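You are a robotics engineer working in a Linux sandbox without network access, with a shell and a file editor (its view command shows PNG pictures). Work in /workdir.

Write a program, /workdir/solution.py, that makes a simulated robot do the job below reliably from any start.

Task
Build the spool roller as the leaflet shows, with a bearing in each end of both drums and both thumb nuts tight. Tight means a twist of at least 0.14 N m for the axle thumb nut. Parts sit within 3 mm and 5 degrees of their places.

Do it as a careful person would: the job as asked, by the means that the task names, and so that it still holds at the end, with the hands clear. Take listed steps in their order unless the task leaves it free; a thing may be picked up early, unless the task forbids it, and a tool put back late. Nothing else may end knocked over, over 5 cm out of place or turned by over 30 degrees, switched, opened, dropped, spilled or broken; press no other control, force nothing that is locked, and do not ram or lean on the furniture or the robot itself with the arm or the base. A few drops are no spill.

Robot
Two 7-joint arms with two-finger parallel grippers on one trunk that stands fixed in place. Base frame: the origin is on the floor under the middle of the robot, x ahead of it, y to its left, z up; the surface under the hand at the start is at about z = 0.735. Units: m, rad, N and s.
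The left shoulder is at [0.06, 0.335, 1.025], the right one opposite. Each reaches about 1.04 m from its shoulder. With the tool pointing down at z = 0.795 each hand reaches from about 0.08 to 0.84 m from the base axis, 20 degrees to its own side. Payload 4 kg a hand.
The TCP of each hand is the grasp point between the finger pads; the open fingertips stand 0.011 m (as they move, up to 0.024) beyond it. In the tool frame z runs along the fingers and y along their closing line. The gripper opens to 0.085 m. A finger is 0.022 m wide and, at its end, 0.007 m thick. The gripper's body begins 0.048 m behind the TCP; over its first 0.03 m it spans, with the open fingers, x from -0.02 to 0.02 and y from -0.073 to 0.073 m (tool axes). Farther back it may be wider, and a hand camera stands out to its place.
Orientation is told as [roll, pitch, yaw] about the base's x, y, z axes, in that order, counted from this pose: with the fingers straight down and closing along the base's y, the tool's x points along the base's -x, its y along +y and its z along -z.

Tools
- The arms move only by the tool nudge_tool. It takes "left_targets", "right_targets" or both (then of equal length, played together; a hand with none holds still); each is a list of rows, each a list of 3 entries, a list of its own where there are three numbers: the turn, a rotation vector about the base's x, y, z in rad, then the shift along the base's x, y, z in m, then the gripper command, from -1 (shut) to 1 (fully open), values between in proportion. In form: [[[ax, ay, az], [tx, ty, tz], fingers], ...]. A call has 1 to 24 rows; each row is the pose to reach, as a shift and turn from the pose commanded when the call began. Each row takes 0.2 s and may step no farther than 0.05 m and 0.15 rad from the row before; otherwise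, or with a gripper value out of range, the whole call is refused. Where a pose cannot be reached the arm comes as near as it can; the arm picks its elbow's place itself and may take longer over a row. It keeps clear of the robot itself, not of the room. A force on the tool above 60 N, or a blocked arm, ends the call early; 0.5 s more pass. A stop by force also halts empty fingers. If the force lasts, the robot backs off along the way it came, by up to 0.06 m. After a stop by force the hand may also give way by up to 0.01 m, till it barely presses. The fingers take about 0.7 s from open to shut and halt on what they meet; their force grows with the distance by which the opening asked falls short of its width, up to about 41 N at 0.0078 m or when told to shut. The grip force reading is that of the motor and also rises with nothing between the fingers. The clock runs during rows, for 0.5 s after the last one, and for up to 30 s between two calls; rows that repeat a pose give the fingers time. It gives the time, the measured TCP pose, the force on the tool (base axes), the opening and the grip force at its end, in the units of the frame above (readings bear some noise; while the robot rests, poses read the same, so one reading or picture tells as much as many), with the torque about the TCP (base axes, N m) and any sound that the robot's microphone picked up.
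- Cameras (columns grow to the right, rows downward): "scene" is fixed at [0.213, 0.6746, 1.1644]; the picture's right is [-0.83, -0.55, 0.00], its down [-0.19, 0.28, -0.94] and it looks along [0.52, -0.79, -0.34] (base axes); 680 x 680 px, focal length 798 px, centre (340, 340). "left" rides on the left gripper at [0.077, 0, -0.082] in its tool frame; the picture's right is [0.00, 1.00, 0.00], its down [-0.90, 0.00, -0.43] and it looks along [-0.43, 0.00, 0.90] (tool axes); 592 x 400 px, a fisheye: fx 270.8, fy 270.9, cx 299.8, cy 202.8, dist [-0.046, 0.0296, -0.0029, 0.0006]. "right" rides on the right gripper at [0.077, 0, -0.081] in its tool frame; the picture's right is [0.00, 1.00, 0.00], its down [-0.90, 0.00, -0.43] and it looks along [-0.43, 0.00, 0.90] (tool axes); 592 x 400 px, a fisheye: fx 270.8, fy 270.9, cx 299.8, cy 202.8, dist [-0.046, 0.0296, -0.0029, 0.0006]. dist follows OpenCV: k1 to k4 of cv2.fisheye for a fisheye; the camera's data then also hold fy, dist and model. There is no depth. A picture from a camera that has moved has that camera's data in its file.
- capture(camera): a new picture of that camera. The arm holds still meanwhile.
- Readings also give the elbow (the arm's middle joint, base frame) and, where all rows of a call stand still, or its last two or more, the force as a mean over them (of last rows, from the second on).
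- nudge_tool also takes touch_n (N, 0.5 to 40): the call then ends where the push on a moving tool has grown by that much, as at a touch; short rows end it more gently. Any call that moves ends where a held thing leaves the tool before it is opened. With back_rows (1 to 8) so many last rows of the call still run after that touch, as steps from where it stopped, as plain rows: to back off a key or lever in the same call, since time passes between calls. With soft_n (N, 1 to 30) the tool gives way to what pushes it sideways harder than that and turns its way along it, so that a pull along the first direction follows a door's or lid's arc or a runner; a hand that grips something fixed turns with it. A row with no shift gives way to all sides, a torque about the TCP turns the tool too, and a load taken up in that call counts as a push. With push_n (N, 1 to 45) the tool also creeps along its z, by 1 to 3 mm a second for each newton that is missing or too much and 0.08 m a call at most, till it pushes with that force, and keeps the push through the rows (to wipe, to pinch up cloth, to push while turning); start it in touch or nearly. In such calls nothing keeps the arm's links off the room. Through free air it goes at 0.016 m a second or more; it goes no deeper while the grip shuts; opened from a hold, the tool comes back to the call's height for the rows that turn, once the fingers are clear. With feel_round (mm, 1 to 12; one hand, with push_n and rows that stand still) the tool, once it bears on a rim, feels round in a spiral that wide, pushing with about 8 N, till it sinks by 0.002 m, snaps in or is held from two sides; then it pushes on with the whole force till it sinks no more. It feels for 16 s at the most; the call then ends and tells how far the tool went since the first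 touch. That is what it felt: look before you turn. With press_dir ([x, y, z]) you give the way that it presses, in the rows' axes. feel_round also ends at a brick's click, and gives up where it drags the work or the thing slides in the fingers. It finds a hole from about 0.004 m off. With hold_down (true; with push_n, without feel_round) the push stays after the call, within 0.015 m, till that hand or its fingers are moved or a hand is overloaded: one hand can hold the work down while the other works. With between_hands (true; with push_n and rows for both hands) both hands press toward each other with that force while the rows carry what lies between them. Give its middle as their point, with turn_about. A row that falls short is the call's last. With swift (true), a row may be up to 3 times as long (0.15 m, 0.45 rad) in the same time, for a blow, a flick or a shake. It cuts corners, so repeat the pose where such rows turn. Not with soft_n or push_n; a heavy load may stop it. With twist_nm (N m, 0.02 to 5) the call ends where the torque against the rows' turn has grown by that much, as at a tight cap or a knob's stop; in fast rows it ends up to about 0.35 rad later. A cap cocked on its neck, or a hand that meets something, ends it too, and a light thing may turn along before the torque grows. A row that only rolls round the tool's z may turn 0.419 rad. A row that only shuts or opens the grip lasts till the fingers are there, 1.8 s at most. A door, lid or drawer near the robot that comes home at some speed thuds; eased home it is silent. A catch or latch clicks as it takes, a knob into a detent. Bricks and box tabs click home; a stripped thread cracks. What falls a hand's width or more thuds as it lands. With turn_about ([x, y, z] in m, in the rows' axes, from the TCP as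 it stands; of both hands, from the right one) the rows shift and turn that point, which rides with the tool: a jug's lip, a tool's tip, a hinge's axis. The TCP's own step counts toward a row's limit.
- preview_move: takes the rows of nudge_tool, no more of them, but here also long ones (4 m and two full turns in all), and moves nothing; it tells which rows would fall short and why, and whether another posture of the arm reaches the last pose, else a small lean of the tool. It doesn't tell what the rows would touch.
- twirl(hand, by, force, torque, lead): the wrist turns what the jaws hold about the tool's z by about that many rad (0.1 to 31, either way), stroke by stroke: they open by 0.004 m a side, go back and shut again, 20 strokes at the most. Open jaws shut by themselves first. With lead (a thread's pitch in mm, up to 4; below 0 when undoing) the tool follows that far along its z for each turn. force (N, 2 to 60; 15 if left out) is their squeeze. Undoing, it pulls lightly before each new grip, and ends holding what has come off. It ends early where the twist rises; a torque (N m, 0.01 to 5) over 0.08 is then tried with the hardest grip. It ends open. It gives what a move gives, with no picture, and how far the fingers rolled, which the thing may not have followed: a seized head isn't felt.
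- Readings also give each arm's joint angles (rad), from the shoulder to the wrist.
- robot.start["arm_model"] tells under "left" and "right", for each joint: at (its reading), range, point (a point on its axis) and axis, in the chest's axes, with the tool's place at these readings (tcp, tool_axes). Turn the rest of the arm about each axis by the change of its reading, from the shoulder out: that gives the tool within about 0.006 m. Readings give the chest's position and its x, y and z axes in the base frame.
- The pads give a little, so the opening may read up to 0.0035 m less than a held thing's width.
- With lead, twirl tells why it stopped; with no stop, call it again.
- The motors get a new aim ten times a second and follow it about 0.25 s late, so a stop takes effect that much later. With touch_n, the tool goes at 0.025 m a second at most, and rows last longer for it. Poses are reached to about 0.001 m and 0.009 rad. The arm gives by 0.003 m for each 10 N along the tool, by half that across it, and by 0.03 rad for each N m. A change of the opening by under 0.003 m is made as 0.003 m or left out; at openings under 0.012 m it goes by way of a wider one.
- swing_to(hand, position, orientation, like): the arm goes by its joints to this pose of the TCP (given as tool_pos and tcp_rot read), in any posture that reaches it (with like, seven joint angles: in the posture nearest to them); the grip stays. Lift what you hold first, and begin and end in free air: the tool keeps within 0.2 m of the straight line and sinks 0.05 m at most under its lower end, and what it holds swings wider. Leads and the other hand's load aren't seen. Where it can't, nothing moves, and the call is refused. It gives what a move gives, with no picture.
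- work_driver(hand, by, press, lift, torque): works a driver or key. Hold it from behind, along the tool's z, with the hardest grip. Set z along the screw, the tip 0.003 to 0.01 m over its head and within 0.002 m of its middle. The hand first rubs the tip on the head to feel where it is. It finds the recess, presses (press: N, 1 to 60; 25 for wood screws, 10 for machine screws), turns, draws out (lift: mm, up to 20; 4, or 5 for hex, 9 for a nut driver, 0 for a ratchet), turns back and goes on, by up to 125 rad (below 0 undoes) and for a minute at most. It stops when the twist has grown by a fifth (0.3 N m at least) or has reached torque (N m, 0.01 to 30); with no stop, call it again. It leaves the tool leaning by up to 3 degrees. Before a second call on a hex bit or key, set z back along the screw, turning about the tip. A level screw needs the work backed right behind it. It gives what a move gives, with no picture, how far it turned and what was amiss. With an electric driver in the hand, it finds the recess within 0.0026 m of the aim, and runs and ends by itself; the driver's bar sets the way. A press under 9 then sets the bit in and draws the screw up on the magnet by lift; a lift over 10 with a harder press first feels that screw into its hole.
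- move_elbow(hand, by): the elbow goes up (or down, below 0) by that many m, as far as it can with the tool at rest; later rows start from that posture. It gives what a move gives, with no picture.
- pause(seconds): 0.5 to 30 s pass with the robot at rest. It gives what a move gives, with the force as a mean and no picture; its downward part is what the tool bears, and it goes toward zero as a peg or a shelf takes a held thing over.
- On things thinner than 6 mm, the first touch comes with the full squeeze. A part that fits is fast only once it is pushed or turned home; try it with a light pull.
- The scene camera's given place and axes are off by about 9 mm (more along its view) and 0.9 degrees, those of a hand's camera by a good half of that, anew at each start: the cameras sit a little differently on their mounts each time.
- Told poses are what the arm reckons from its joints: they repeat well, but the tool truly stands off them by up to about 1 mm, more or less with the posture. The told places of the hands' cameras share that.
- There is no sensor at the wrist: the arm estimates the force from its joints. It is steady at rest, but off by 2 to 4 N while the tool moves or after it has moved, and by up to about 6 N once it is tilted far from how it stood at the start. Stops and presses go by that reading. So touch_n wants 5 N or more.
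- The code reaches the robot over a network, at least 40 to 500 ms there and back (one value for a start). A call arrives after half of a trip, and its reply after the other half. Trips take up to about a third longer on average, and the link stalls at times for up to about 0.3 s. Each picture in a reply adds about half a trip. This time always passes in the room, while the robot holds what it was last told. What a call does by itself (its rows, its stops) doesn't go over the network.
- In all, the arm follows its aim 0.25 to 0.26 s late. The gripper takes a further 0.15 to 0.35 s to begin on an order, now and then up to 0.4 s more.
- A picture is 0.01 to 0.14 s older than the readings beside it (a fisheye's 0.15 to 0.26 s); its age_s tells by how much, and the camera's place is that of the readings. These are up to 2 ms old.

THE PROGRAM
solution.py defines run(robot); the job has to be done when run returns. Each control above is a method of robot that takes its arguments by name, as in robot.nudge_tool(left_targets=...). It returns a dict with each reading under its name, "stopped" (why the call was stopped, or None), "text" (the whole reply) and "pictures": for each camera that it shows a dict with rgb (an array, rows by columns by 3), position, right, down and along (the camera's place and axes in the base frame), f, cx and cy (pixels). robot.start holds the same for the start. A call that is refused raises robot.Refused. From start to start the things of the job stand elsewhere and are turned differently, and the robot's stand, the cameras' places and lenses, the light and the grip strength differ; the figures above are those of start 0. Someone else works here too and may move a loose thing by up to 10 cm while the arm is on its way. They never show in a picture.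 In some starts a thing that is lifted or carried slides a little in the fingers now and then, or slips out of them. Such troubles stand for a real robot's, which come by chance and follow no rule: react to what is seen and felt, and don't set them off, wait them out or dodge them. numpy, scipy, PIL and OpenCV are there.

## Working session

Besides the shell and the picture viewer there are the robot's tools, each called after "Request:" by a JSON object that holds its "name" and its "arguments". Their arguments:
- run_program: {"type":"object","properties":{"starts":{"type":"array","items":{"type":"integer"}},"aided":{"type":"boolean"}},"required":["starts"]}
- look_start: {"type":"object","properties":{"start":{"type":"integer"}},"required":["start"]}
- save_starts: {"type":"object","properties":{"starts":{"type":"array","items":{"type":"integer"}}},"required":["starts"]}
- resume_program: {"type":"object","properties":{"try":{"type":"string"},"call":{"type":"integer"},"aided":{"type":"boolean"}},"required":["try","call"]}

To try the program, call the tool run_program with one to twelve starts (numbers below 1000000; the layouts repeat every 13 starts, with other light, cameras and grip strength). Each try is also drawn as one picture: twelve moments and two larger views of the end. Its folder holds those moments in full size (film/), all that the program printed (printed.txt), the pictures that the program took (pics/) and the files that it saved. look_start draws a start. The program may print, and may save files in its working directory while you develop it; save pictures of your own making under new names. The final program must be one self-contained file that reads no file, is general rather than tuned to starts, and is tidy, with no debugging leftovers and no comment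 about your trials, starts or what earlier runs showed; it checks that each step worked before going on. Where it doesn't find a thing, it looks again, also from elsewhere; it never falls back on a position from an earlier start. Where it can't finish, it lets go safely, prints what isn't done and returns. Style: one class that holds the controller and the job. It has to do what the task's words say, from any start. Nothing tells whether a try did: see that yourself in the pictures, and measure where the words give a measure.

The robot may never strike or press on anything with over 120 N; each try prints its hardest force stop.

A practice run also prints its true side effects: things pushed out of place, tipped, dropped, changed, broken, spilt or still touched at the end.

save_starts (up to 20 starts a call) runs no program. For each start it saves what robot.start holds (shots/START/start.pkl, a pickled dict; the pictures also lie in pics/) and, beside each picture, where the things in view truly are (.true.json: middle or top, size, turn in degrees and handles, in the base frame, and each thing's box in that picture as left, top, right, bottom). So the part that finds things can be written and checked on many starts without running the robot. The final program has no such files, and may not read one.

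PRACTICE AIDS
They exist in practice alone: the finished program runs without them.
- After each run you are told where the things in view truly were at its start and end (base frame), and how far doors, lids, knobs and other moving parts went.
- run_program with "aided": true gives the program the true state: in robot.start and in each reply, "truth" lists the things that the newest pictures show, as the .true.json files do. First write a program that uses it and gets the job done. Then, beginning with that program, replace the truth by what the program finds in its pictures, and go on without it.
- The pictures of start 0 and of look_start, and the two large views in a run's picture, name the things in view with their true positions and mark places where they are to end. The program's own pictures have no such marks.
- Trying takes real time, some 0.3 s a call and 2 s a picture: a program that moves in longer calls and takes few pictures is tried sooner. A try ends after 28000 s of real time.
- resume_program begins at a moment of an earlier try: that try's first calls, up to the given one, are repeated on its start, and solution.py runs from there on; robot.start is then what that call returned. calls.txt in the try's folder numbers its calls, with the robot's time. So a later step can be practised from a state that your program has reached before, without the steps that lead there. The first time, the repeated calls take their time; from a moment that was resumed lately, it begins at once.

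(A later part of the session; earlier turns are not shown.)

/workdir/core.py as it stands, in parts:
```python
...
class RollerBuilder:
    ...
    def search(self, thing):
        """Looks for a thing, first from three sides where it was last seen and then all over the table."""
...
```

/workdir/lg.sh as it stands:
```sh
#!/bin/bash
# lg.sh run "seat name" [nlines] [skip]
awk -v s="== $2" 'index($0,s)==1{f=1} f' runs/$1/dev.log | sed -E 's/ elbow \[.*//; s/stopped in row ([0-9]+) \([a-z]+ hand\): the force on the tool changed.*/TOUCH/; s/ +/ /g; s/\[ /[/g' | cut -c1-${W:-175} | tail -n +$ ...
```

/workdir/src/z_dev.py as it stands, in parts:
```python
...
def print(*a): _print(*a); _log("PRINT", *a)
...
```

```bash
cd /workdir && W=200 ./lg.sh 020_start17 "drum 2" 70
```

```text
== drum 2
 plan 0.0s to lean 0 None
 plan 0.0s to lean 0 None
 plan 0.3s to lean 180 drum left cost 6.38 [0.673 -0.1613 0.7795] az -177 tilt -31 point [-0. -0. 18.5]
 474.9 go r [0.5997 -0.4108 0.9807] az 10 tilt 15 err [-0.3 -0.8 0.7] 0.008 w 47.2 f 0 F [-2.5, 0.8, 0.3] Tz -0.06 
 481.1 go l [0.6739 -0.1609 0.8914] az -177 tilt -31 err [0.9 0.4 0.4] 0.004 w 46.4 f 0 F [0.8, -0.4, 2.1] Tz -0.11 
 look #56 left (pick)
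 measure drum match 0.86 at [0.6808 -0.1647 0.764 ] lean 90.7 yaw -89.8 moved [-1.6 -0. -0. ] [-0. 0.7 -0.2] TRUE err [-0.2 0.3 -0. ] tilt 90 yaw -87.0
 484.1 pick l [0.6709 -0.1623 0.891 ] az -177 tilt -30 err [-0.7 -1. -0.3] 0.005 w 46.4 f 0 F [0.7, -0.3, -0.5] Tz -0.14 
 487.8 approach l [0.6708 -0.1614 0.8143] az -177 tilt -30 err [-0.8 -0.1 -0.3] 0.005 w 46.4 f 0 F [1.9, 1.0, 1.3] Tz -0.08 
 look #57 left (pick)
 measure drum match 0.79 at [0.6812 -0.1645 0.764 ] lean 89.9 yaw -86.4 moved [0.4 0.2 0. ] [0.1 -0.8 0.2] TRUE err [0.2 0.5 0. ] tilt 90 yaw -87.0
 490.3 pick l [0.6728 -0.1616 0.8143] az -177 tilt -31 err [1.1 -0.5 -0.4] 0.003 w 46.4 f 0 F [-1.2, -0.1, 3.3] Tz -0.08 
 492.3 approach l [0.6716 -0.162 0.7794] az -177 tilt -31 err [-0.1 -0.9 -0.1] 0.003 w 46.4 f 0 F [-0.2, 0.5, -0.3] Tz -0.05 
 494.1 set_finge l [0.6715 -0.162 0.7796] az -177 tilt -31 err [-0.2 -0.9 0.1] 0.003 w 29.5 f 28 F [-0.3, 0.5, -0.1] Tz -0.05 
 499.4 rise l [0.6714 -0.1624 0.8941] az -177 tilt -31 err [-0.3 -1.3 0.4] 0.003 w 29.5 f 27 F [1.9, -0.2, -1.9] Tz -0.15 
 INJECTED DROP at [0.6328 0.1542 0.9065] az -60 tilt 60 share 1.00
 508.8 go l [0.6326 0.1538 0.9062] az -60 tilt 60 err [-0.2 -0.4 -0.3] 0.004 w 29.5 f 27 F [1.6, -1.4, 0.8] Tz -0.50 
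 516.0 set_down l [0.6336 0.1534 0.8183] az -60 tilt 60 err [0.8 -0.8 26.8] 0.005 w 29.5 f 28 F [-1.1, -1.8, -0.2] Tz 0.02 TOUCH
 517.1 set_down l [0.6334 0.1537 0.8182] az -60 tilt 60 err [0.6 -0.5 26.7] 0.006 w 29.5 f 27 F [0.0, 0.1, 0.7] Tz -0.10 TOUCH
PRINT drum 2: the drum met something as it was put down
 521.3 rise l [0.6331 0.1535 0.9064] az -60 tilt 60 err [-0.3 -0.2 -0.1] 0.000 w 29.5 f 28 F [1.9, 0.3, 0.3] Tz -0.42 
 522.2 go l [0.6329 0.1536 0.9061] az -60 tilt 60 err [0.1 -0.6 -0.4] 0.009 w 29.5 f 28 F [0.9, 0.4, 0.2] Tz -0.31 
 526.9 set_down l [0.6332 0.1535 0.8181] az -60 tilt 60 err [0.4 -0.7 26.6] 0.007 w 29.5 f 28 F [1.1, -2.1, 0.4] Tz -0.17 TOUCH
 528.0 set_down l [0.6324 0.1544 0.8178] az -60 tilt 60 err [-0.4 0.2 26.3] 0.006 w 29.2 f 26 F [0.8, -1.3, 2.3] Tz -0.24 TOUCH
PRINT drum 2: the drum met something as it was put down
 532.2 rise l [0.6319 0.154 0.9063] az -60 tilt 60 err [-0.5 -0.4 -0.2] 0.002 w 29.2 f 26 F [1.1, -2.4, -0.5] Tz -0.32 
 533.2 go l [0.6326 0.1538 0.9068] az -60 tilt 60 err [-0.2 -0.4 0.3] 0.005 w 29.2 f 26 F [3.1, -0.2, -1.7] Tz -0.65 
 537.8 set_down l [0.6329 0.1538 0.8182] az -60 tilt 60 err [0.1 -0.4 26.7] 0.003 w 29.2 f 26 F [1.3, -2.6, 0.3] Tz -0.10 TOUCH
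 538.9 set_down l [0.6329 0.1538 0.8181] az -60 tilt 60 err [0.1 -0.4 26.6] 0.005 w 29.2 f 26 F [0.5, -1.7, 0.9] Tz -0.06 TOUCH
PRINT drum 2: the drum met something as it was put down
 543.0 rise l [0.6328 0.1537 0.9066] az -60 tilt 60 err [-0.1 -0.1 -0. ] 0.001 w 29.2 f 26 F [3.3, 0.1, -2.2] Tz -0.64 
 544.0 go l [0.6327 0.1537 0.9062] az -60 tilt 60 err [-0.1 -0.5 -0.3] 0.005 w 29.2 f 26 F [3.3, 0.0, -2.3] Tz -0.64 
 548.5 set_down l [0.6323 0.1539 0.8178] az -60 tilt 60 err [-0.5 -0.3 26.3] 0.004 w 29.2 f 27 F [1.9, -0.9, -1.4] Tz -0.27 TOUCH
 549.6 set_down l [0.6322 0.1541 0.8178] az -60 tilt 60 err [-0.6 -0.1 26.3] 0.005 w 29.2 f 26 F [1.5, -1.2, -0.8] Tz -0.22 TOUCH
PRINT drum 2: the drum met something as it was put down
 553.7 rise l [0.6325 0.1541 0.9062] az -60 tilt 60 err [0.3 0. -0.4] 0.001 w 29.2 f 27 F [1.8, -0.9, -0.7] Tz -0.40 
 554.7 go l [0.633 0.1549 0.9061] az -60 tilt 60 err [0.2 0.7 -0.4] 0.008 w 29.2 f 27 F [0.6, -0.9, -0.1] Tz -0.32 
 559.3 set_down l [0.6329 0.1547 0.8178] az -60 tilt 60 err [0.1 0.5 26.3] 0.008 w 29.2 f 26 F [-0.4, -0.3, 1.3] Tz -0.03 TOUCH
 560.4 set_down l [0.6328 0.1548 0.8178] az -60 tilt 60 err [0. 0.6 26.3] 0.008 w 29.2 f 26 F [0.2, -0.3, 0.6] Tz -0.10 TOUCH
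PRINT drum 2: the drum met something as it was put down
 564.5 rise l [0.6327 0.1549 0.9064] az -60 tilt 60 err [-0.1 0.1 -0.2] 0.002 w 29.2 f 26 F [1.0, -1.3, -1.8] Tz -0.23 
 565.5 go l [0.6339 0.1539 0.9065] az -60 tilt 60 err [1.1 -0.3 -0. ] 0.004 w 29.2 f 27 F [1.2, -1.5, 0.1] Tz -0.22 
 570.0 set_down l [0.6334 0.1535 0.8179] az -60 tilt 60 err [0.6 -0.7 26.4] 0.004 w 29.2 f 26 F [0.3, -1.9, 1.2] Tz -0.05 TOUCH
 571.1 set_down l [0.6332 0.1538 0.8179] az -60 tilt 60 err [0.4 -0.4 26.4] 0.004 w 29.2 f 27 F [2.4, -2.8, 2.5] Tz -0.26 TOUCH
PRINT drum 2: the drum met something as it was put down
 575.3 rise l [0.6332 0.1533 0.9063] az -60 tilt 60 err [0. -0.5 -0.3] 0.000 w 29.2 f 26 F [1.6, 0.9, 3.1] Tz -0.49 
 576.2 go l [0.6331 0.1538 0.9065] az -60 tilt 60 err [0.3 -0.4 -0. ] 0.004 w 29.2 f 26 F [1.3, 1.8, 3.6] Tz -0.53 
 580.1 set_down l [0.6324 0.1538 0.8343] az -60 tilt 60 err [-0.4 -0.4 42.8] 0.004 w 29.2 f 26 F [0.6, -1.1, 0.2] Tz -0.07 TOUCH
 581.9 set_down l [0.6333 0.1544 0.8176] az -60 tilt 61 err [0.5 0.2 26.1] 0.006 w 29.2 f 26 F [-0.1, -1.7, -0.2] Tz 0.03 TOUCH
 583.0 set_down l [0.6331 0.1546 0.8176] az -60 tilt 60 err [0.3 0.4 26.1] 0.004 w 29.2 f 26 F [0.5, -1.6, 0.3] Tz -0.06 TOUCH
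PRINT drum 2: the drum met something as it was put down
 587.2 rise l [0.6332 0.1545 0.9067] az -60 tilt 60 err [0.1 -0.1 0.2] 0.002 w 29.2 f 27 F [2.2, -0.3, 0.0] Tz -0.53 
 588.1 go l [0.6326 0.1538 0.9063] az -60 tilt 60 err [-0.2 -0.4 -0.2] 0.004 w 29.2 f 26 F [2.4, -0.9, 1.5] Tz -0.47 
 592.8 set_down l [0.6332 0.1537 0.818 ] az -60 tilt 60 err [0.4 -0.5 26.5] 0.008 w 29.2 f 27 F [2.6, -0.3, 0.3] Tz -0.47 TOUCH
 593.9 set_down l [0.6336 0.1542 0.8179] az -60 tilt 60 err [0.8 0. 26.4] 0.001 w 29.2 f 26 F [-0.3, 0.2, 0.1] Tz -0.25 TOUCH
PRINT drum 2: the drum met something as it was put down
 598.1 rise l [0.6326 0.1541 0.9061] az -60 tilt 60 err [-1. -0.1 -0.4] 0.002 w 29.2 f 27 F [1.3, -1.5, -0.8] Tz -0.26 
 599.0 go l [0.6326 0.1541 0.9057] az -60 tilt 60 err [-0.2 -0.1 -0.8] 0.003 w 29.2 f 26 F [1.3, -1.5, -1.0] Tz -0.25 
 603.6 set_down l [0.6321 0.1537 0.8176] az -60 tilt 60 err [-0.7 -0.5 26.1] 0.002 w 29.2 f 26 F [2.2, -1.6, 1.1] Tz -0.23 TOUCH
 604.7 set_down l [0.632 0.1538 0.8175] az -60 tilt 60 err [-0.8 -0.4 26. ] 0.002 w 29.2 f 26 F [1.5, -2.8, 1.9] Tz -0.13 TOUCH
PRINT drum 2: the drum met something as it was put down
 608.9 rise l [0.6313 0.154 0.9066] az -60 tilt 60 err [-0.7 0.2 0.1] 0.002 w 29.2 f 26 F [1.4, -1.0, -1.7] Tz -0.50 
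 609.8 go l [0.6326 0.1546 0.9063] az -60 tilt 60 err [-0.2 0.4 -0.2] 0.003 w 29.2 f 26 F [1.6, -1.4, -1.7] Tz -0.47 
 614.3 set_down l [0.6332 0.1541 0.8178] az -60 tilt 60 err [0.4 -0.1 26.3] 0.002 w 28.8 f 26 F [3.0, -0.7, -0.7] Tz -0.31 TOUCH
 615.4 set_down l [0.6329 0.1546 0.8178] az -60 tilt 61 err [0.1 0.4 26.3] 0.007 w 28.8 f 26 F [1.7, 0.4, 0.3] Tz -0.32 TOUCH
PRINT drum 2: the drum met something as it was put down
 619.6 rise l [0.6323 0.1542 0.9066] az -60 tilt 60 err [-0.6 -0.4 0.1] 0.011 w 28.8 f 27 F [1.7, 0.4, 0.4] Tz -0.52 
 620.6 go l [0.6328 0.1538 0.907 ] az -60 tilt 60 err [0. -0.4 0.5] 0.013 w 28.8 f 26 F [0.6, -1.5, 0.1] Tz -0.21 
 622.8 set_down l [0.6324 0.1542 0.8642] az -60 tilt 60 err [-0.4 0. 72.7] 0.012 w 8.6 f 2 F [1.6, -3.0, -0.2] Tz -0.12 stopped in row 2 (left hand): the held thing left the tool; the commanded pose i
```

View /workdir/runs/020_start17/film.png

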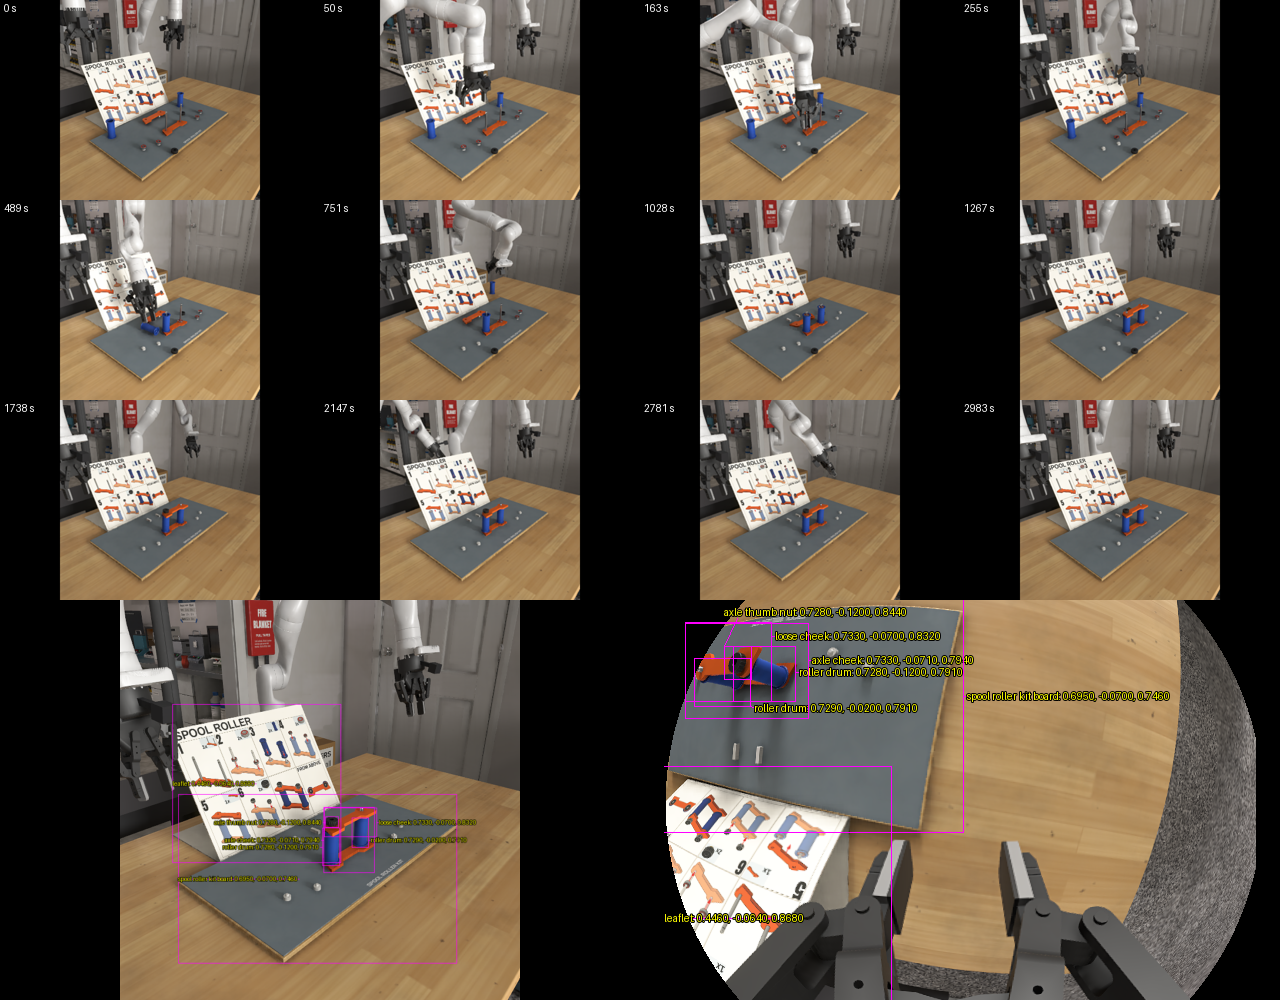

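```bash
cd /workdir && W=190 ./lg.sh 020_start17 "thumb nut 2" 400 | grep -v "look #" | head -150
```

```text
== thumb nut 2
 stroke left 20 32 -88
 1606.1 go l [0.5633 0.2194 0.8944] az -75 tilt 37 err [-0.8 -0.1 -0. ] 0.008 w 56.2 f 0 F [0.9, -0.5, -0.9] Tz -0.14 
 1612.6 go l [0.5997 0.4099 0.9807] az -10 tilt 15 err [-0.3 -0.1 0.7] 0.005 w 56.2 f 0 F [1.4, 0.3, -0.3] Tz -0.06 
 1615.8 go r [0.5647 -0.1276 0.8966] az 75 tilt 37 err [0.6 0.7 0. ] 0.010 w 39.6 f 0 F [-3.0, 1.3, 1.6] Tz -0.19 
 adopt nut match 0.87 at [0.6109 0.0459 0.753 ] lean 180.0 yaw 179.4 TRUE err [-0.1 0.9 0. ] tilt 180 yaw 151.0
 plan 0.0s to lean 0 None
 plan 0.0s to lean 0 None
 plan 0.5s to lean 90 nut left cost 3.90 [0.6049 0.0564 0.7713] az -60 tilt 50 point [-8. 0. 22.5]
 1625.2 go r [0.5994 -0.4112 0.9804] az 10 tilt 15 err [-0.6 -1.2 0.4] 0.006 w 39.6 f 0 F [-3.1, 0.8, -0.6] Tz 0.08 
 1628.0 go l [0.6044 0.0566 0.8834] az -60 tilt 50 err [-0.5 0.2 0.5] 0.004 w 40.0 f 0 F [1.7, 0.4, -0.9] Tz -0.42 
 measure nut match 0.82 at [0.6112 0.0456 0.753 ] lean 180.0 yaw -60.0 moved [0.3 -0.3 0. ] [0. 0. -0.] TRUE err [0.2 0.6 0. ] tilt 180 yaw 151.0
 1633.4 pick l [0.6051 0.0564 0.8831] az -60 tilt 50 err [-0.1 0.3 -0.1] 0.006 w 40.0 f 0 F [1.7, -0.6, -1.5] Tz -0.28 
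 1637.2 approach l [0.6053 0.0564 0.8062] az -60 tilt 50 err [0.1 0.3 -0.1] 0.006 w 40.0 f 0 F [2.2, -0.8, -1.4] Tz -0.31 
 measure nut match 0.81 at [0.6115 0.0455 0.753 ] lean 180.0 yaw -60.0 moved [0.3 -0. 0. ] [-0. -0. 0.] TRUE err [0.5 0.5 0. ] tilt 180 yaw 151.0
 1639.3 pick l [0.6055 0.0561 0.806 ] az -60 tilt 50 err [0.1 0.1 -0.4] 0.005 w 40.0 f 0 F [1.6, -0.4, -0.4] Tz -0.32 
 1641.4 approach l [0.6051 0.0557 0.7714] az -60 tilt 50 err [-0.3 -0.3 0.1] 0.004 w 40.0 f 0 F [1.8, 0.3, -1.9] Tz -0.24 
 1642.8 set_finge l [0.6049 0.0558 0.7713] az -60 tilt 50 err [-0.5 -0.2 -0. ] 0.004 w 24.8 f 28 F [1.2, 0.2, -1.5] Tz -0.20 
 1648.0 rise l [0.6053 0.0561 0.8854] az -60 tilt 50 err [-0.1 0.1 0. ] 0.004 w 24.8 f 27 F [1.4, -1.4, 0.6] Tz -0.35 
 INJECTED DROP at [0.6296 0.1156 0.8855] az 60 tilt -40 share 1.00
 1656.9 go l [0.6297 0.1149 0.8853] az 60 tilt -39 err [0.1 -0.7 -0.2] 0.006 w 0.0 f 22 F [1.2, -1.4, -2.2] Tz -0.33 
PRINT thumb nut 2: the nut slipped out of the left hand
 1658.3 set_finge l [0.6297 0.1148 0.8853] az 60 tilt -39 err [0.1 -0.8 -0.2] 0.006 w 32.0 f 0 F [1.2, -1.0, -2.5] Tz -0.33 
 1661.5 go l [0.5999 0.4095 0.9799] az -10 tilt 15 err [-0.1 -0.5 -0.1] 0.009 w 40.0 f 0 F [1.1, -0.3, 1.6] Tz 0.01 
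 1664.0 go r [0.5734 -0.0745 0.8966] az 75 tilt 37 err [-0.1 -0. 0. ] 0.002 w 39.6 f 0 F [-2.6, 1.1, -1.0] Tz -0.36 
 1674.3 go r [0.5998 -0.4114 0.9806] az 10 tilt 15 err [-0.2 -1.4 0.6] 0.006 w 39.6 f 0 F [-2.8, 1.4, -0.8] Tz 0.13 
 1676.9 go l [0.5837 0.2913 0.8966] az -75 tilt 37 err [0. -0.4 0. ] 0.001 w 40.0 f 0 F [2.0, -1.0, -0.7] Tz -0.22 
 adopt nut match 0.91 at [0.6302 0.1169 0.753 ] lean 0.0 yaw -0.0 TRUE err [0.2 -0.1 0. ] tilt 0 yaw 5.0
 stroke left 20 32 -88
 1679.7 go l [0.5836 0.2913 0.8966] az -75 tilt 37 err [0. 0.5 0. ] 0.002 w 40.0 f 0 F [2.2, -1.2, -0.7] Tz -0.23 
 1683.5 go l [0.5998 0.4094 0.9803] az -10 tilt 15 err [-0.2 -0.6 0.3] 0.004 w 40.0 f 0 F [-1.3, -0.7, -1.1] Tz 0.02 
 1686.2 go r [0.541 -0.0391 0.8963] az 60 tilt 37 err [0.8 -0.1 -0.3] 0.004 w 39.6 f 0 F [-3.9, 0.8, -1.2] Tz -0.23 
 adopt nut match 0.93 at [0.6301 0.117 0.753 ] lean 0.0 yaw -0.8 TRUE err [0.1 -0. 0. ] tilt 0 yaw 5.0
 plan 0.0s to lean 0 nut left cost 2.39 [0.6252 0.1183 0.7736] az -15 tilt 20 point [-1.5 0. 19. ]
 1691.5 go r [0.5996 -0.4087 0.9811] az 10 tilt 15 err [-0.4 1.3 1.1] 0.005 w 39.6 f 0 F [-3.9, 0.5, -1.2] Tz 0.11 
 1694.5 go l [0.6252 0.1193 0.8846] az -15 tilt 20 err [-0. 1. -0.3] 0.004 w 40.0 f 0 F [2.6, -0.4, -1.0] Tz 0.03 
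 measure nut match 0.77 at [0.6305 0.1167 0.753 ] lean 0.0 yaw -15.0 moved [0.4 -0.2 0. ] [0. 0. 0.] TRUE err [0.5 -0.3 0. ] tilt 0 yaw 5.0
 1697.5 pick l [0.6256 0.1169 0.8846] az -15 tilt 20 err [0. -1.2 -0.1] 0.005 w 40.0 f 0 F [1.8, -2.0, -1.2] Tz 0.13 
 1701.4 approach l [0.6252 0.1172 0.8082] az -15 tilt 20 err [-0.4 -0.9 -0.4] 0.004 w 40.0 f 0 F [1.3, 0.5, 0.6] Tz -0.04 
 measure nut match 0.75 at [0.6305 0.1167 0.753 ] lean 0.0 yaw -15.0 moved [-0.1 -0. 0. ] [-0. 0. -0.] TRUE err [0.5 -0.3 0. ] tilt 0 yaw 5.0
 1703.6 pick l [0.6258 0.1178 0.8084] az -15 tilt 20 err [0.3 -0.2 -0.1] 0.006 w 40.0 f 0 F [1.0, 1.0, 0.9] Tz -0.01 
 1705.7 approach l [0.6258 0.1175 0.7735] az -15 tilt 20 err [0.3 -0.5 -0.1] 0.006 w 40.0 f 0 F [-0.3, -1.7, -0.4] Tz 0.10 
 1707.1 set_finge l [0.6257 0.1176 0.7734] az -15 tilt 20 err [0.2 -0.4 -0.2] 0.007 w 24.5 f 27 F [0.4, -0.6, 0.1] Tz 0.03 
 1712.4 rise l [0.6255 0.118 0.8876] az -15 tilt 20 err [-0. -0. 0.2] 0.007 w 24.5 f 28 F [-0.1, -2.2, -1.4] Tz 0.09 
 1715.1 go l [0.6006 0.41 0.9803] az -10 tilt 15 err [0.6 0. 0.3] 0.006 w 24.5 f 28 F [-0.8, 1.5, -1.0] Tz -0.05 
 1716.0 go r [0.6057 -0.3848 0.9693] az 14 tilt 19 err [-40.4 -181.4 86.3] 0.760 w 56.9 f 0 F [-3.9, 1.4, -2.4] Tz 0.06 stopped in row 1 (left hand): the held thing left the tool; the comman
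PRINT thumb nut 2: the nut slipped out of the left hand
 1717.5 set_finge l [0.6007 0.4098 0.9802] az -10 tilt 15 err [0.7 -0.2 0.2] 0.006 w 32.0 f 0 F [-0.9, 1.0, 0.5] Tz -0.01 {'heard': 'thud'}
 1720.3 go r [0.6023 -0.1993 0.8946] az 45 tilt 37 err [-0.1 -1.7 0.2] 0.002 w 56.9 f 0 F [-2.6, 0.7, -0.7] Tz -0.03 
 1724.3 go r [0.6005 -0.4088 0.9786] az 10 tilt 15 err [0.5 1.2 -1.4] 0.002 w 56.9 f 0 F [-4.0, 1.0, -0.7] Tz 0.14 
 1727.0 go l [0.6023 0.0562 0.8965] az -45 tilt 36 err [-0.1 -0.7 -0.1] 0.014 w 40.0 f 0 F [-0.3, -0.2, 2.2] Tz 0.01 
 adopt axle cheek match 0.83 at [0.7286 -0.0698 0.7495] lean 0.0 yaw 89.4 TRUE err [-0.4 1.1 0. ] tilt 0 yaw 89.0
 1732.9 go l [0.4773 0.5363 0.8962] az -45 tilt 37 err [0.9 -0.6 -0.4] 0.004 w 40.0 f 0 F [1.1, -2.0, 0.7] Tz -0.04 
 1738.0 go l [0.3382 0.6761 0.8972] az -30 tilt 37 err [-0.3 -0.4 0.6] 0.005 w 40.0 f 0 F [1.7, -1.8, -0.3] Tz -0.07 
 1742.2 go l [0.1879 0.5897 0.8956] az -60 tilt 37 err [-0.5 0.7 -1. ] 0.001 w 40.0 f 0 F [3.6, 0.2, -0.5] Tz -0.33 
 1747.3 go l [0.6007 0.4101 0.9801] az -10 tilt 15 err [0.7 0.1 0.1] 0.006 w 40.0 f 0 F [0.8, -2.2, -0.6] Tz -0.05 
 1751.3 go r [0.5574 0.2368 0.8925] az 75 tilt 37 err [0.3 1.1 -1.9] 0.007 w 56.9 f 0 F [-0.7, 0.3, 0.2] Tz 0.04 
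 1763.3 go r [0.1382 0.1916 0.895 ] az 45 tilt 37 err [-0.3 -1. 0.6] 0.010 w 56.9 f 0 F [-3.4, 0.7, -1.1] Tz -0.16 
 1766.1 go r [0.1427 0.1671 0.8938] az 45 tilt 37 err [0. 0.4 -0.6] 0.004 w 56.9 f 0 F [-3.7, 1.6, 0.2] Tz -0.31 
 1768.9 go r [0.1418 0.1665 0.894 ] az 45 tilt 37 err [38.4 42. -0.4] 0.259 w 56.9 f 0 F [-3.2, 2.5, 0.0] Tz -0.29 
 UNWIND right [1.733, 0.468, 0.042, 2.066, 1.232, 0.508, -2.0]
 1774.4 unwind r [0.6017 -0.1694 1.2113] az 45 tilt 37 err [0.2 0. -0.3] 0.007 w 56.9 f 0 F [-3.3, 1.4, -2.0] Tz -0.18 
 UNWOUND [0.4698 -0.2997 1.1504] az -0 tilt 0 [0.066, 0.232, -0.003, 1.257, -0.003, 1.649, -0.068] None
 1782.4 go r [0.1608 0.0573 0.9341] az 25 tilt 31 err [57.4 -67.2 39.7] 0.135 w 56.9 f 0 F [-2.4, 2.6, -0.1] Tz -0.12 
PRINT thumb nut 2: the right hand was stopped on its way
 1789.7 go r [0.6004 -0.4098 0.9799] az 10 tilt 15 err [0.4 0.2 -0.1] 0.007 w 56.9 f 0 F [-3.0, -0.3, 1.3] Tz 0.13 
 1792.0 go l [0.4767 0.5371 0.8969] az -45 tilt 37 err [0.3 0.2 0.3] 0.007 w 40.0 f 0 F [0.3, -0.5, 1.6] Tz -0.17 
 1797.5 go l [0.3396 0.6759 0.8968] az -30 tilt 37 err [1.1 -0.2 0.2] 0.005 w 40.0 f 0 F [1.2, -0.5, 0.1] Tz -0.11 
 1802.6 go l [0.598 0.4112 0.98 ] az -10 tilt 15 err [-2. 1.2 0. ] 0.002 w 40.0 f 0 F [1.7, 0.7, -0.8] Tz 0.07 
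 1809.4 go r [0.271 0.2495 0.8948] az 90 tilt 37 err [-0.4 0.3 0.4] 0.007 w 56.9 f 0 F [-3.6, 1.3, -0.1] Tz -0.19 
 1820.0 go r [0.5567 0.2374 0.893 ] az 75 tilt 37 err [-0.4 1.7 -1.4] 0.003 w 56.9 f 0 F [-1.7, 1.3, 0.1] Tz -0.04 
 1826.8 go r [0.5386 0.0888 0.895 ] az 105 tilt 37 err [-0.2 -0.6 0.6] 0.002 w 56.9 f 0 F [-1.3, 0.1, 0.9] Tz -0.10 
 1832.9 go r [0.2661 0.14 0.8948] az 90 tilt 37 err [-0.4 -0.4 0.4] 0.004 w 56.9 f 0 F [-1.0, 1.1, 0.2] Tz 0.08 
 1838.2 go r [0.1446 0.1303 0.8943] az 45 tilt 37 err [41.3 4.3 -0.1] 0.265 w 56.9 f 0 F [-2.3, 1.3, -1.0] Tz -0.12 
 UNWIND right [2.143, 0.449, 0.576, 2.199, -2.047, -0.272, 1.237]
 1843.2 unwind r [0.6002 -0.1683 1.2132] az 45 tilt 37 err [-0.1 -0.1 1.6] 0.007 w 56.9 f 0 F [-3.3, 1.3, -2.7] Tz -0.21 
 UNWOUND [0.4701 -0.2998 1.1508] az 0 tilt -0 [0.07, 0.236, 0.002, 1.25, -0.002, 1.656, -0.068] None
 1858.9 go r [0.1607 0.0589 0.9339] az 25 tilt 31 err [57.4 -67.1 39.5] 0.130 w 56.9 f 0 F [-3.9, 1.6, -1.7] Tz -0.06 
PRINT thumb nut 2: the right hand was stopped on its way
 1866.0 go r [0.5996 -0.4098 0.9795] az 10 tilt 15 err [-0.4 0.2 -0.5] 0.004 w 56.9 f 0 F [-2.5, 0.9, -0.8] Tz 0.07 
 1868.8 go l [0.4762 0.5363 0.8968] az -45 tilt 37 err [-0.2 -0.6 0.2] 0.006 w 40.0 f 0 F [0.8, 0.2, 1.4] Tz -0.08 
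 1873.7 go l [0.3447 0.6655 0.8964] az -30 tilt 37 err [-0.8 0.9 -0.2] 0.006 w 40.0 f 0 F [0.8, -1.8, -1.8] Tz -0.06 
 1876.7 go l [0.2922 0.6485 0.8973] az -45 tilt 37 err [0.1 -0.4 0.7] 0.004 w 40.0 f 0 F [-0.3, -1.9, -0.9] Tz 0.05 
 1879.6 go l [0.3311 0.6842 0.8966] az -30 tilt 37 err [0.5 0.4 0. ] 0.007 w 40.0 f 0 F [1.0, 1.8, -0.3] Tz -0.33 
 1884.8 go l [0.5981 0.4113 0.9794] az -10 tilt 15 err [-1.9 1.3 -0.6] 0.009 w 40.0 f 0 F [0.6, -1.1, 0.8] Tz -0.08 
 1888.9 go r [0.5571 0.2362 0.8943] az 75 tilt 37 err [-0. 0.5 -0.1] 0.004 w 56.9 f 0 F [-2.8, 1.1, 0.5] Tz -0.19 {'the right upper arm leant on something, up to 7 N': ''}
 1902.1 go r [0.5379 0.0866 0.8949] az 105 tilt 37 err [-0.4 0.3 0.5] 0.006 w 56.9 f 0 F [-2.4, 0.3, 0.2] Tz -0.13 
 1909.1 go r [0.1647 0.1171 1.0746] az 40 tilt 37 err [61.3 -5.3 180.2] 0.183 w 56.9 f 0 F [-3.1, 1.1, 0.1] Tz -0.09 
 UNWIND right [1.724, 0.091, 0.047, 1.88, 0.686, 0.895, -1.337]
 1913.6 unwind r [0.6122 -0.1774 1.2129] az 41 tilt 37 err [0.1 1.3 0.2] 0.003 w 56.9 f 0 F [-4.4, -0.5, -0.7] Tz -0.08 
 UNWOUND [0.47 -0.2997 1.1505] az -0 tilt -0 [0.058, 0.237, -0.019, 1.251, 0.007, 1.656, -0.079] None
 1921.1 go r [0.1579 0.0583 0.9338] az 26 tilt 31 err [54.5 -64.1 39.4] 0.125 w 56.9 f 0 F [-3.7, 0.5, -1.1] Tz 0.09 
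PRINT thumb nut 2: the right hand was stopped on its way
 1928.2 go r [0.6012 -0.4104 0.9798] az 10 tilt 15 err [1.2 -0.4 -0.2] 0.002 w 56.9 f 0 F [-3.9, 1.0, 0.4] Tz 0.06 
 1931.6 go l [0.601 0.0586 0.8963] az -45 tilt 37 err [-0.3 1.1 -0.3] 0.009 w 40.0 f 0 F [-1.5, 0.0, -0.1] Tz 0.07 
 1936.4 go l [0.5998 0.4089 0.9794] az -10 tilt 15 err [-0.2 -1.1 -0.6] 0.005 w 40.0 f 0 F [-0.3, 0.1, 1.1] Tz 0.00 
 1938.4 go r [0.602 -0.1973 0.8945] az 45 tilt 37 err [0.7 -0.2 0.1] 0.006 w 56.9 f 0 F [-2.7, 0.6, -0.8] Tz -0.13 
 adopt axle cheek match 0.81 at [0.7293 -0.07 0.7495] lean 0.0 yaw 89.4 TRUE err [0.3 1. 0. ] tilt 0 yaw 89.0
 1947.5 go r [0.6006 -0.4093 0.9794] az 10 tilt 15 err [0.6 0.7 -0.6] 0.006 w 56.9 f 0 F [-3.9, 1.0, -0.9] Tz 0.18 
 1949.4 go l [0.4757 0.536 0.8968] az -45 tilt 37 err [-0.7 -0.9 0.2] 0.011 w 40.0 f 0 F [0.8, -1.9, -0.6] Tz -0.04 
 1957.9 go l [0.3369 0.6759 0.8963] az -30 tilt 37 err [-0.1 -0.4 -0.3] 0.005 w 40.0 f 0 F [-0.6, 2.8, 0.4] Tz -0.25 
 1960.6 go l [0.2921 0.6492 0.8967] az -45 tilt 37 err [-0.3 0.4 0.1] 0.007 w 40.0 f 0 F [1.4, 1.7, 0.2] Tz -0.17 
 1966.0 go l [0.5991 0.4115 0.9811] az -10 tilt 15 err [-0.9 1.5 1.1] 0.002 w 40.0 f 0 F [1.1, 0.6, 0.0] Tz 0.01 
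 1970.9 go r [0.558 0.2346 0.8947] az 75 tilt 37 err [0.9 -1.1 0.3] 0.006 w 56.9 f 0 F [-4.1, 2.0, 0.2] Tz -0.46 
 1980.2 go r [0.1394 0.1944 0.8944] az 45 tilt 37 err [-0.4 0.5 -0. ] 0.003 w 56.9 f 0 F [-3.3, 1.0, -0.8] Tz -0.10 
 1982.9 go r [0.1384 0.1935 0.8943] az 45 tilt 37 err [35. 70.2 -0.1] 0.264 w 56.9 f 0 F [-3.3, 0.8, -0.7] Tz -0.12 
 UNWIND right [1.726, 0.508, 0.033, 1.983, 1.169, 0.522, -1.922]
 1988.2 unwind r [0.6004 -0.1675 1.2118] az 45 tilt 37 err [-0.4 0.5 -0.2] 0.007 w 56.9 f 0 F [-3.0, 1.0, 0.0] Tz -0.14 
 UNWOUND [0.4706 -0.2999 1.1506] az 0 tilt 0 [0.065, 0.236, -0.007, 1.253, 0.002, 1.653, -0.07] None
 1996.2 go r [0.1584 0.0584 0.9326] az 25 tilt 31 err [55. -64.9 38.2] 0.129 w 56.9 f 0 F [-3.4, 0.9, 0.0] Tz -0.03 
PRINT thumb nut 2: the right hand was stopped on its way
 2003.4 go r [0.601 -0.4107 0.9808] az 10 tilt 15 err [1. -0.7 0.8] 0.004 w 56.9 f 0 F [-3.4, 1.1, -0.3] Tz 0.19 
 2006.2 go l [0.4768 0.5367 0.8963] az -45 tilt 37 err [0.4 -0.2 -0.3] 0.004 w 40.0 f 0 F [2.0, -1.2, 0.0] Tz -0.13 
 2011.8 go l [0.3362 0.6773 0.8968] az -30 tilt 37 err [-0.8 0.4 0.2] 0.004 w 40.0 f 0 F [-0.2, -0.3, 1.6] Tz -0.10 
 2015.3 go l [0.3501 0.6619 0.8968] az -30 tilt 37 err [-0.3 1.3 0.2] 0.008 w 40.0 f 0 F [1.2, -1.1, 0.2] Tz -0.14 
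 2019.0 go l [0.3097 0.6366 0.8962] az -45 tilt 37 err [0.8 -1.2 -0.4] 0.005 w 40.0 f 0 F [0.6, -1.7, -0.1] Tz -0.05 
 2024.5 go l [0.5988 0.4116 0.9807] az -10 tilt 15 err [-1.2 1.6 0.7] 0.006 w 40.0 f 0 F [1.2, 0.1, 0.4] Tz 0.01 
 2028.5 go r [0.5585 0.2357 0.8946] az 75 tilt 37 err [1.4 -0. 0.2] 0.008 w 56.9 f 0 F [-1.7, 1.1, -0.8] Tz -0.08 
 2044.8 go r [0.136 0.1937 0.8952] az 45 tilt 37 err [-0.4 0.8 0.8] 0.003 w 56.9 f 0 F [-3.7, 0.8, -1.5] Tz -0.07 
 2047.3 go r [0.1347 0.1886 0.8946] az 44 tilt 37 err [32. 64.6 0.2] 0.246 w 56.9 f 0 F [-3.1, 1.7, -1.2] Tz 0.02 
 UNWIND right [1.681, 0.51, -0.054, 1.984, 1.203, 0.583, -1.974]
 2051.9 unwind r [0.6037 -0.1709 1.2128] az 44 tilt 37 err [-0.1 -0.5 0.4] 0.002 w 56.9 f 0 F [-4.7, 1.4, -2.2] Tz -0.33 
 UNWOUND [0.4705 -0.3002 1.1501] az -0 tilt -0 [0.063, 0.237, -0.009, 1.253, 0.002, 1.655, -0.072] None
 2059.1 go r [0.1593 0.0576 0.9339] az 26 tilt 31 err [56.6 -66.4 39.5] 0.127 w 56.9 f 0 F [-1.8, 2.6, -1.3] Tz -0.13 
PRINT thumb nut 2: the right hand was stopped on its way
 2066.6 go r [0.6003 -0.4097 0.9798] az 10 tilt 15 err [0.3 0.3 -0.2] 0.004 w 56.9 f 0 F [-4.4, 1.2, -0.6] Tz 0.10 
 2069.4 go l [0.4763 0.5365 0.8962] az -45 tilt 37 err [-0.1 -0.4 -0.4] 0.009 w 40.0 f 0 F [-1.4, 0.4, -0.1] Tz -0.04 
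 2074.5 go l [0.3369 0.6774 0.8966] az -30 tilt 37 err [-0.5 0.3 0. ] 0.007 w 40.0 f 0 F [0.9, -2.1, 0.1] Tz 0.08 
 2077.8 go l [0.3523 0.6601 0.8973] az -30 tilt 37 err [-0.8 0.9 0.7] 0.008 w 40.0 f 0 F [-1.1, -1.3, 1.5] Tz 0.02 
 2082.3 go l [0.6001 0.4109 0.9805] az -10 tilt 14 err [0.1 0.9 0.5] 0.009 w 40.0 f 0 F [-0.6, 0.6, 1.0] Tz -0.12 
 2089.2 go r [0.2725 0.2396 0.8941] az 90 tilt 37 err [-0.5 0. -0.3] 0.006 w 56.9 f 0 F [-1.9, 0.6, -1.6] Tz -0.11 
 adopt nut match 0.56 at [0.2704 0.4269 0.742 ] lean 0.0 yaw 0.8 TRUE err [-457.6 546.9 -102. ] tilt 0 yaw 48.0
 stroke left 20 32 -88
 2096.7 go r [0.2701 0.247 0.8935] az 90 tilt 37 err [-0.3 0.1 -0.9] 0.006 w 56.9 f 0 F [-3.8, -0.2, 0.1] Tz -0.17 
 2104.8 go r [0.6 -0.41 0.9802] az 10 tilt 15 err [0. 0. 0.2] 0.007 w 56.9 f 0 F [-2.1, 2.0, 0.1] Tz 0.04 
 2108.1 go l [0.1801 0.5826 0.8968] az -60 tilt 37 err [-0.3 -0.2 0.2] 0.006 w 40.0 f 0 F [1.2, 0.9, -0.8] Tz -0.19 
PRINT thumb nut 2: a nut is no longer where it was
 2113.3 go l [0.6003 0.4101 0.9797] az -10 tilt 15 err [0.3 0.1 -0.3] 0.006 w 40.0 f 0 F [-1.1, -0.4, -0.8] Tz -0.11 
 2115.2 go r [0.6023 -0.1972 0.8955] az 45 tilt 37 err [0.3 0.1 1.1] 0.003 w 56.9 f 0 F [-2.9, 0.6, 0.1] Tz -0.04 
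 2118.6 go r [0.5999 -0.41 0.9797] az 10 tilt 15 err [-0.1 0. -0.3] 0.005 w 56.9 f 0 F [-2.6, 1.4, -0.7] Tz 0.12 
 2121.2 go l [0.6028 0.0581 0.8967] az -45 tilt 37 err [0.8 0.8 0.1] 0.002 w 40.0 f 0 F [2.4, -0.2, 0.4] Tz -0.29 
 adopt axle cheek match 0.82 at [0.7288 -0.0697 0.7495] lean 0.0 yaw 89.5 TRUE err [-0.2 1.3 0. ] tilt 0 yaw 89.0
 2126.8 go l [0.6008 0.409 0.9803] az -10 tilt 15 err [0.8 -1. 0.3] 0.008 w 40.0 f 0 F [-0.3, -0.9, 1.7] Tz 0.04 
 2133.6 go r [0.27 0.2461 0.8936] az 90 tilt 37 err [-0.4 -0.8 -0.8] 0.004 w 56.9 f 0 F [-4.0, 1.1, -0.1] Tz -0.17 
 2146.8 go r [0.1344 0.1743 0.8937] az 48 tilt 37 err [10.5 5.8 -0.7] 0.058 w 56.9 f 0 F [-2.8, 1.3, -0.6] Tz -0.08 
 2151.2 go r [0.1348 0.1742 0.9464] az 48 tilt 37 err [-465.2 584.2 -33.6] 0.768 w 56.9 f 0 F [-2.8, 0.8, -1.6] Tz -0.23 
 UNWIND right [0.967, 0.616, -1.079, 1.984, -1.712, -1.077, 1.182]
 2155.1 unwind r [0.5937 -0.1605 1.2128] az 48 tilt 37 err [-0.6 0.1 0.1] 0.005 w 56.9 f 0 F [-3.5, 1.6, -0.1] Tz -0.33 
 UNWOUND [0.4697 -0.3003 1.1499] az -0 tilt 0 [0.058, 0.23, -0.014, 1.26, 0.002, 1.646, -0.072] None
 2169.6 go r [0.5998 -0.4098 0.98 ] az 10 tilt 14 err [-0.2 0.2 0. ] 0.013 w 56.9 f 0 F [-4.7, 0.5, 0.6] Tz 0.09 
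```

```bash
cd /workdir && cat > slips.py <<'E'
import re,glob,sys
import numpy as np
for f in sorted(glob.glob('runs/*/dev.log')):
    L=open(f).read().split('\n')
    for i,l in enumerate(L):
        m=re.match(r'PRINT .*the (.*) slipped out',l)
        if not m: continue
        inj=any('INJECTED' in x for x in L[i-3:i])
        prev=L[i-1]
        hand=l.split('the ')[-1][0]
        ps=[x for x in L[max(0,i-8):i] if re.match(r'\s+[\d.]+ \S+\s+%s \['%hand,x)]
        if not ps: continue
        p=np.array(re.search(r'\[([^\]]*)\]',ps[-1]).group(1).split(),float)
        ad=[x for x in L[i:i+200] if 'adopt '+m.group(1) in x]
        s=''
        if ad:
            q=np.array(re.search(r'at \[([^\]]*)\]',ad[0]).group(1).split(),float)
            s='-> %s d %.0f %s'%(q,np.linalg.norm((q-p)[:2])*1e3,re.search(r'lean \S+',ad[0]).group(0))
        print(f[5:17],'INJ' if inj else 'nat',m.group(1),ps[-1].split()[1],p,s)
E
python slips.py
```

```text
015_start23/ nat nut set_down [0.7277 0.1713 0.8436] -> [0.7316 0.1698 0.753 ] d 4 lean 0.0
015_start23/ nat nut set_down [0.7278 0.1704 0.7857] -> [0.7313 0.1702 0.753 ] d 4 lean 0.0
015_start23/ nat nut rise [0.7278 0.1704 0.8411] -> [0.7306 0.1696 0.753 ] d 3 lean 0.0
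015_start23/ nat nut rise [0.7269 0.1705 0.8058] -> [0.7316 0.1701 0.7582] d 5 lean 89.7
016_start23/ nat nut go [0.5988 0.3928 0.9774] -> [0.8414 0.461  0.742 ] d 252 lean 180.0
017_start17/ nat nut go [0.6601 0.1169 0.9139] -> [0.6211 0.1637 0.753 ] d 61 lean 0.0
017_start17/ nat nut rise [0.6411 0.1197 0.823 ] -> [0.6414 0.1206 0.753 ] d 1 lean 0.0
018_start17/ nat bearing rise [0.7347 0.1289 0.8728] -> [0.7503 0.1414 0.7534] d 20 lean 20.2
018_start17/ nat nut go [ 0.6018 -0.3597  0.9581] -> [0.6896 0.0528 0.753 ] d 422 lean 0.0
018_start17/ nat nut rise [0.6858 0.0553 0.8106] -> [0.6867 0.0547 0.753 ] d 1 lean 0.0
018_start17/ nat nut rise [0.6837 0.0571 0.8298] -> [0.687  0.0534 0.753 ] d 5 lean 0.0
018_start20/ nat bearing rise [ 0.6352 -0.1155  0.8447] -> [ 0.6347 -0.1158  0.7565] d 1 lean 0.0
019_start18/ INJ bearing go [0.6521 0.1104 0.8841] -> [ 0.6761 -0.119   0.7495] d 231 lean 0.0
019_start18/ INJ bearing go [ 0.642  -0.1107  0.884 ] -> [ 0.6761 -0.119   0.7495] d 35 lean 0.0
019_start18/ INJ drum go [0.6041 0.1511 0.9416] -> [0.608  0.1525 0.783 ] d 4 lean 0.0
019_start18/ INJ drum go [ 0.7699 -0.2378  0.9417] -> [ 0.7747 -0.2354  0.783 ] d 5 lean 0.0
019_start18/ INJ bearing go [0.6398 0.0819 0.8865] -> [ 0.649  -0.1138  0.7565] d 196 lean 82.5
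019_start20/ INJ bearing go [0.6428 0.1322 0.8839] -> [0.6426 0.1314 0.7572] d 1 lean 88.2
019_start20/ INJ bearing go [ 0.6296 -0.0478  0.8834] -> [ 0.7969 -0.0297  0.7565] d 168 lean 0.0
019_start20/ INJ drum go [0.7808 0.2559 0.9421] -> [0.7849 0.2563 0.783 ] d 4 lean 0.0
019_start20/ INJ drum go [ 0.6486 -0.2132  0.9415] -> [ 0.6526 -0.212   0.783 ] d 4 lean 0.0
019_start20/ nat drum go [ 0.6492 -0.0727  0.9416] -> [ 0.6102 -0.1702  0.764 ] d 105 lean 90.0
019_start20/ INJ bearing go [0.645  0.1325 0.8894] -> [0.6349 0.1326 0.7583] d 10 lean 89.5
019_start24/ INJ bearing go [0.6053 0.1651 0.8834] -> [0.5984 0.138  0.7495] d 28 lean 0.0
019_start24/ INJ bearing go [ 0.5841 -0.1654  0.8836] -> [ 0.5857 -0.1654  0.7565] d 2 lean 0.0
019_start24/ INJ drum go [0.7088 0.2474 0.9428] -> [0.713  0.2465 0.783 ] d 4 lean 0.0
019_start24/ INJ drum go [ 0.6897 -0.1715  0.9408] -> [ 0.6934 -0.1702  0.783 ] d 4 lean 0.0
019_start24/ INJ bearing go [0.5733 0.0634 0.8854] -> [0.582  0.0707 0.7495] d 11 lean 0.0
019_start24/ INJ bearing go [ 0.5764 -0.0668  0.8866] -> [ 0.5817 -0.0776  0.7495] d 12 lean 0.0
019_start24/ INJ loose cheek go [ 0.5767 -0.0615  0.8846] -> [ 0.5808 -0.0496  0.7495] d 13 lean 0.0
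019_start24/ INJ nut go [0.6003 0.4102 0.9806] -> [0.662  0.2514 0.753 ] d 170 lean 180.0
019_start24/ INJ nut go [0.5785 0.2216 0.8853] -> [0.5377 0.1995 0.753 ] d 46 lean 0.0
020_start17/ INJ bearing go [ 0.7338 -0.1836  0.8843] -> [ 0.7318 -0.1843  0.7495] d 2 lean 0.0
020_start17/ INJ bearing go [ 0.724  -0.1626  0.8859] -> [ 0.7313 -0.179   0.7495] d 18 lean 0.0
020_start17/ nat bearing rise [ 0.7328 -0.178   0.8584] -> [0.7448 0.1258 0.7565] d 304 lean 0.0
020_start17/ nat drum rise [ 0.5864 -0.293   0.9418] -> [ 0.6825 -0.1647  0.764 ] d 160 lean 90.0
020_start17/ nat drum set_down [0.6326 0.1541 0.7915] -> [0.6651 0.1021 0.764 ] d 61 lean 90.0
020_start17/ INJ bearing go [0.7557 0.0708 0.8857] -> [0.7656 0.0656 0.7565] d 11 lean 0.0
020_start17/ INJ bearing go [0.7293 0.0457 0.8862] -> [0.7383 0.0428 0.7495] d 9 lean 0.0
020_start17/ INJ loose cheek go [ 0.6919 -0.0607  0.8861] -> [ 0.6684 -0.0563  0.7495] d 24 lean 0.0
020_start17/ INJ nut go [0.5761 0.0212 0.8872] -> [0.5819 0.0236 0.753 ] d 6 lean 0.0
020_start17/ nat nut rise [0.5825 0.0234 0.8519] -> [ 0.8423 -0.2043  0.753 ] d 345 lean 0.0
020_start17/ INJ nut go [0.6297 0.1149 0.8853] -> [0.6302 0.1169 0.753 ] d 2 lean 0.0
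020_start17/ nat nut go [0.6006 0.41   0.9803] -> [0.2704 0.4269 0.742 ] d 331 lean 0.0
020_start18/ INJ bearing go [0.6431 0.1325 0.8842] -> [0.6426 0.1334 0.7495] d 1 lean 0.0
020_start18/ INJ bearing go [ 0.6423 -0.1101  0.884 ] -> [ 0.6636 -0.0953  0.7495] d 26 lean 0.0
020_start18/ INJ drum go [0.5835 0.215  0.9413] -> [0.587  0.2161 0.783 ] d 4 lean 0.0
020_start18/ INJ drum go [ 0.7502 -0.2103  0.9431] -> [ 0.7547 -0.2079  0.783 ] d 5 lean 0.0
020_start18/ INJ bearing go [ 0.6266 -0.107   0.8856] -> [ 0.634  -0.1144  0.7565] d 10 lean 0.0
020_start18/ INJ bearing go [ 0.6205 -0.0809  0.8851] -> [ 0.6294 -0.0796  0.7565] d 9 lean 0.0
020_start18/ INJ loose cheek go [0.6251 0.0534 0.8855] -> [0.6361 0.0407 0.7585] d 17 lean 0.0
020_start18/ INJ nut go [0.5906 0.2623 0.9344] -> [0.608  0.2524 0.7604] d 20 lean 87.6
020_start18/ INJ nut go [0.6198 0.2425 0.8885] -> [0.6297 0.2456 0.753 ] d 10 lean 180.0
020_start20/ INJ bearing go [0.6347 0.1547 0.8841] -> [0.6345 0.155  0.7565] d 0 lean 0.0
020_start20/ INJ bearing go [ 0.6314 -0.0819  0.884 ] -> [ 0.629  -0.0704  0.7495] d 12 lean 0.0
020_start20/ INJ drum go [0.7546 0.2277 0.9417] -> [0.7585 0.2279 0.783 ] d 4 lean 0.0
020_start20/ nat drum rise [0.7554 0.2286 0.8806] -> [ 0.6511 -0.2467  0.783 ] d 487 lean 0.0
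020_start20/ INJ drum go [0.4889 0.1643 0.9083] -> [0.5025 0.1241 0.753 ] d 42 lean 90.0
020_start20/ INJ bearing go [ 0.6515 -0.1632  0.8859] -> [ 0.6487 -0.1474  0.7495] d 16 lean 0.0
020_start20/ INJ bearing go [0.623  0.1515 0.8852] -> [0.6345 0.1547 0.7565] d 12 lean 0.0
020_start20/ INJ loose cheek go [0.7227 0.0398 0.8849] -> [0.7311 0.0269 0.7495] d 15 lean 0.0
```

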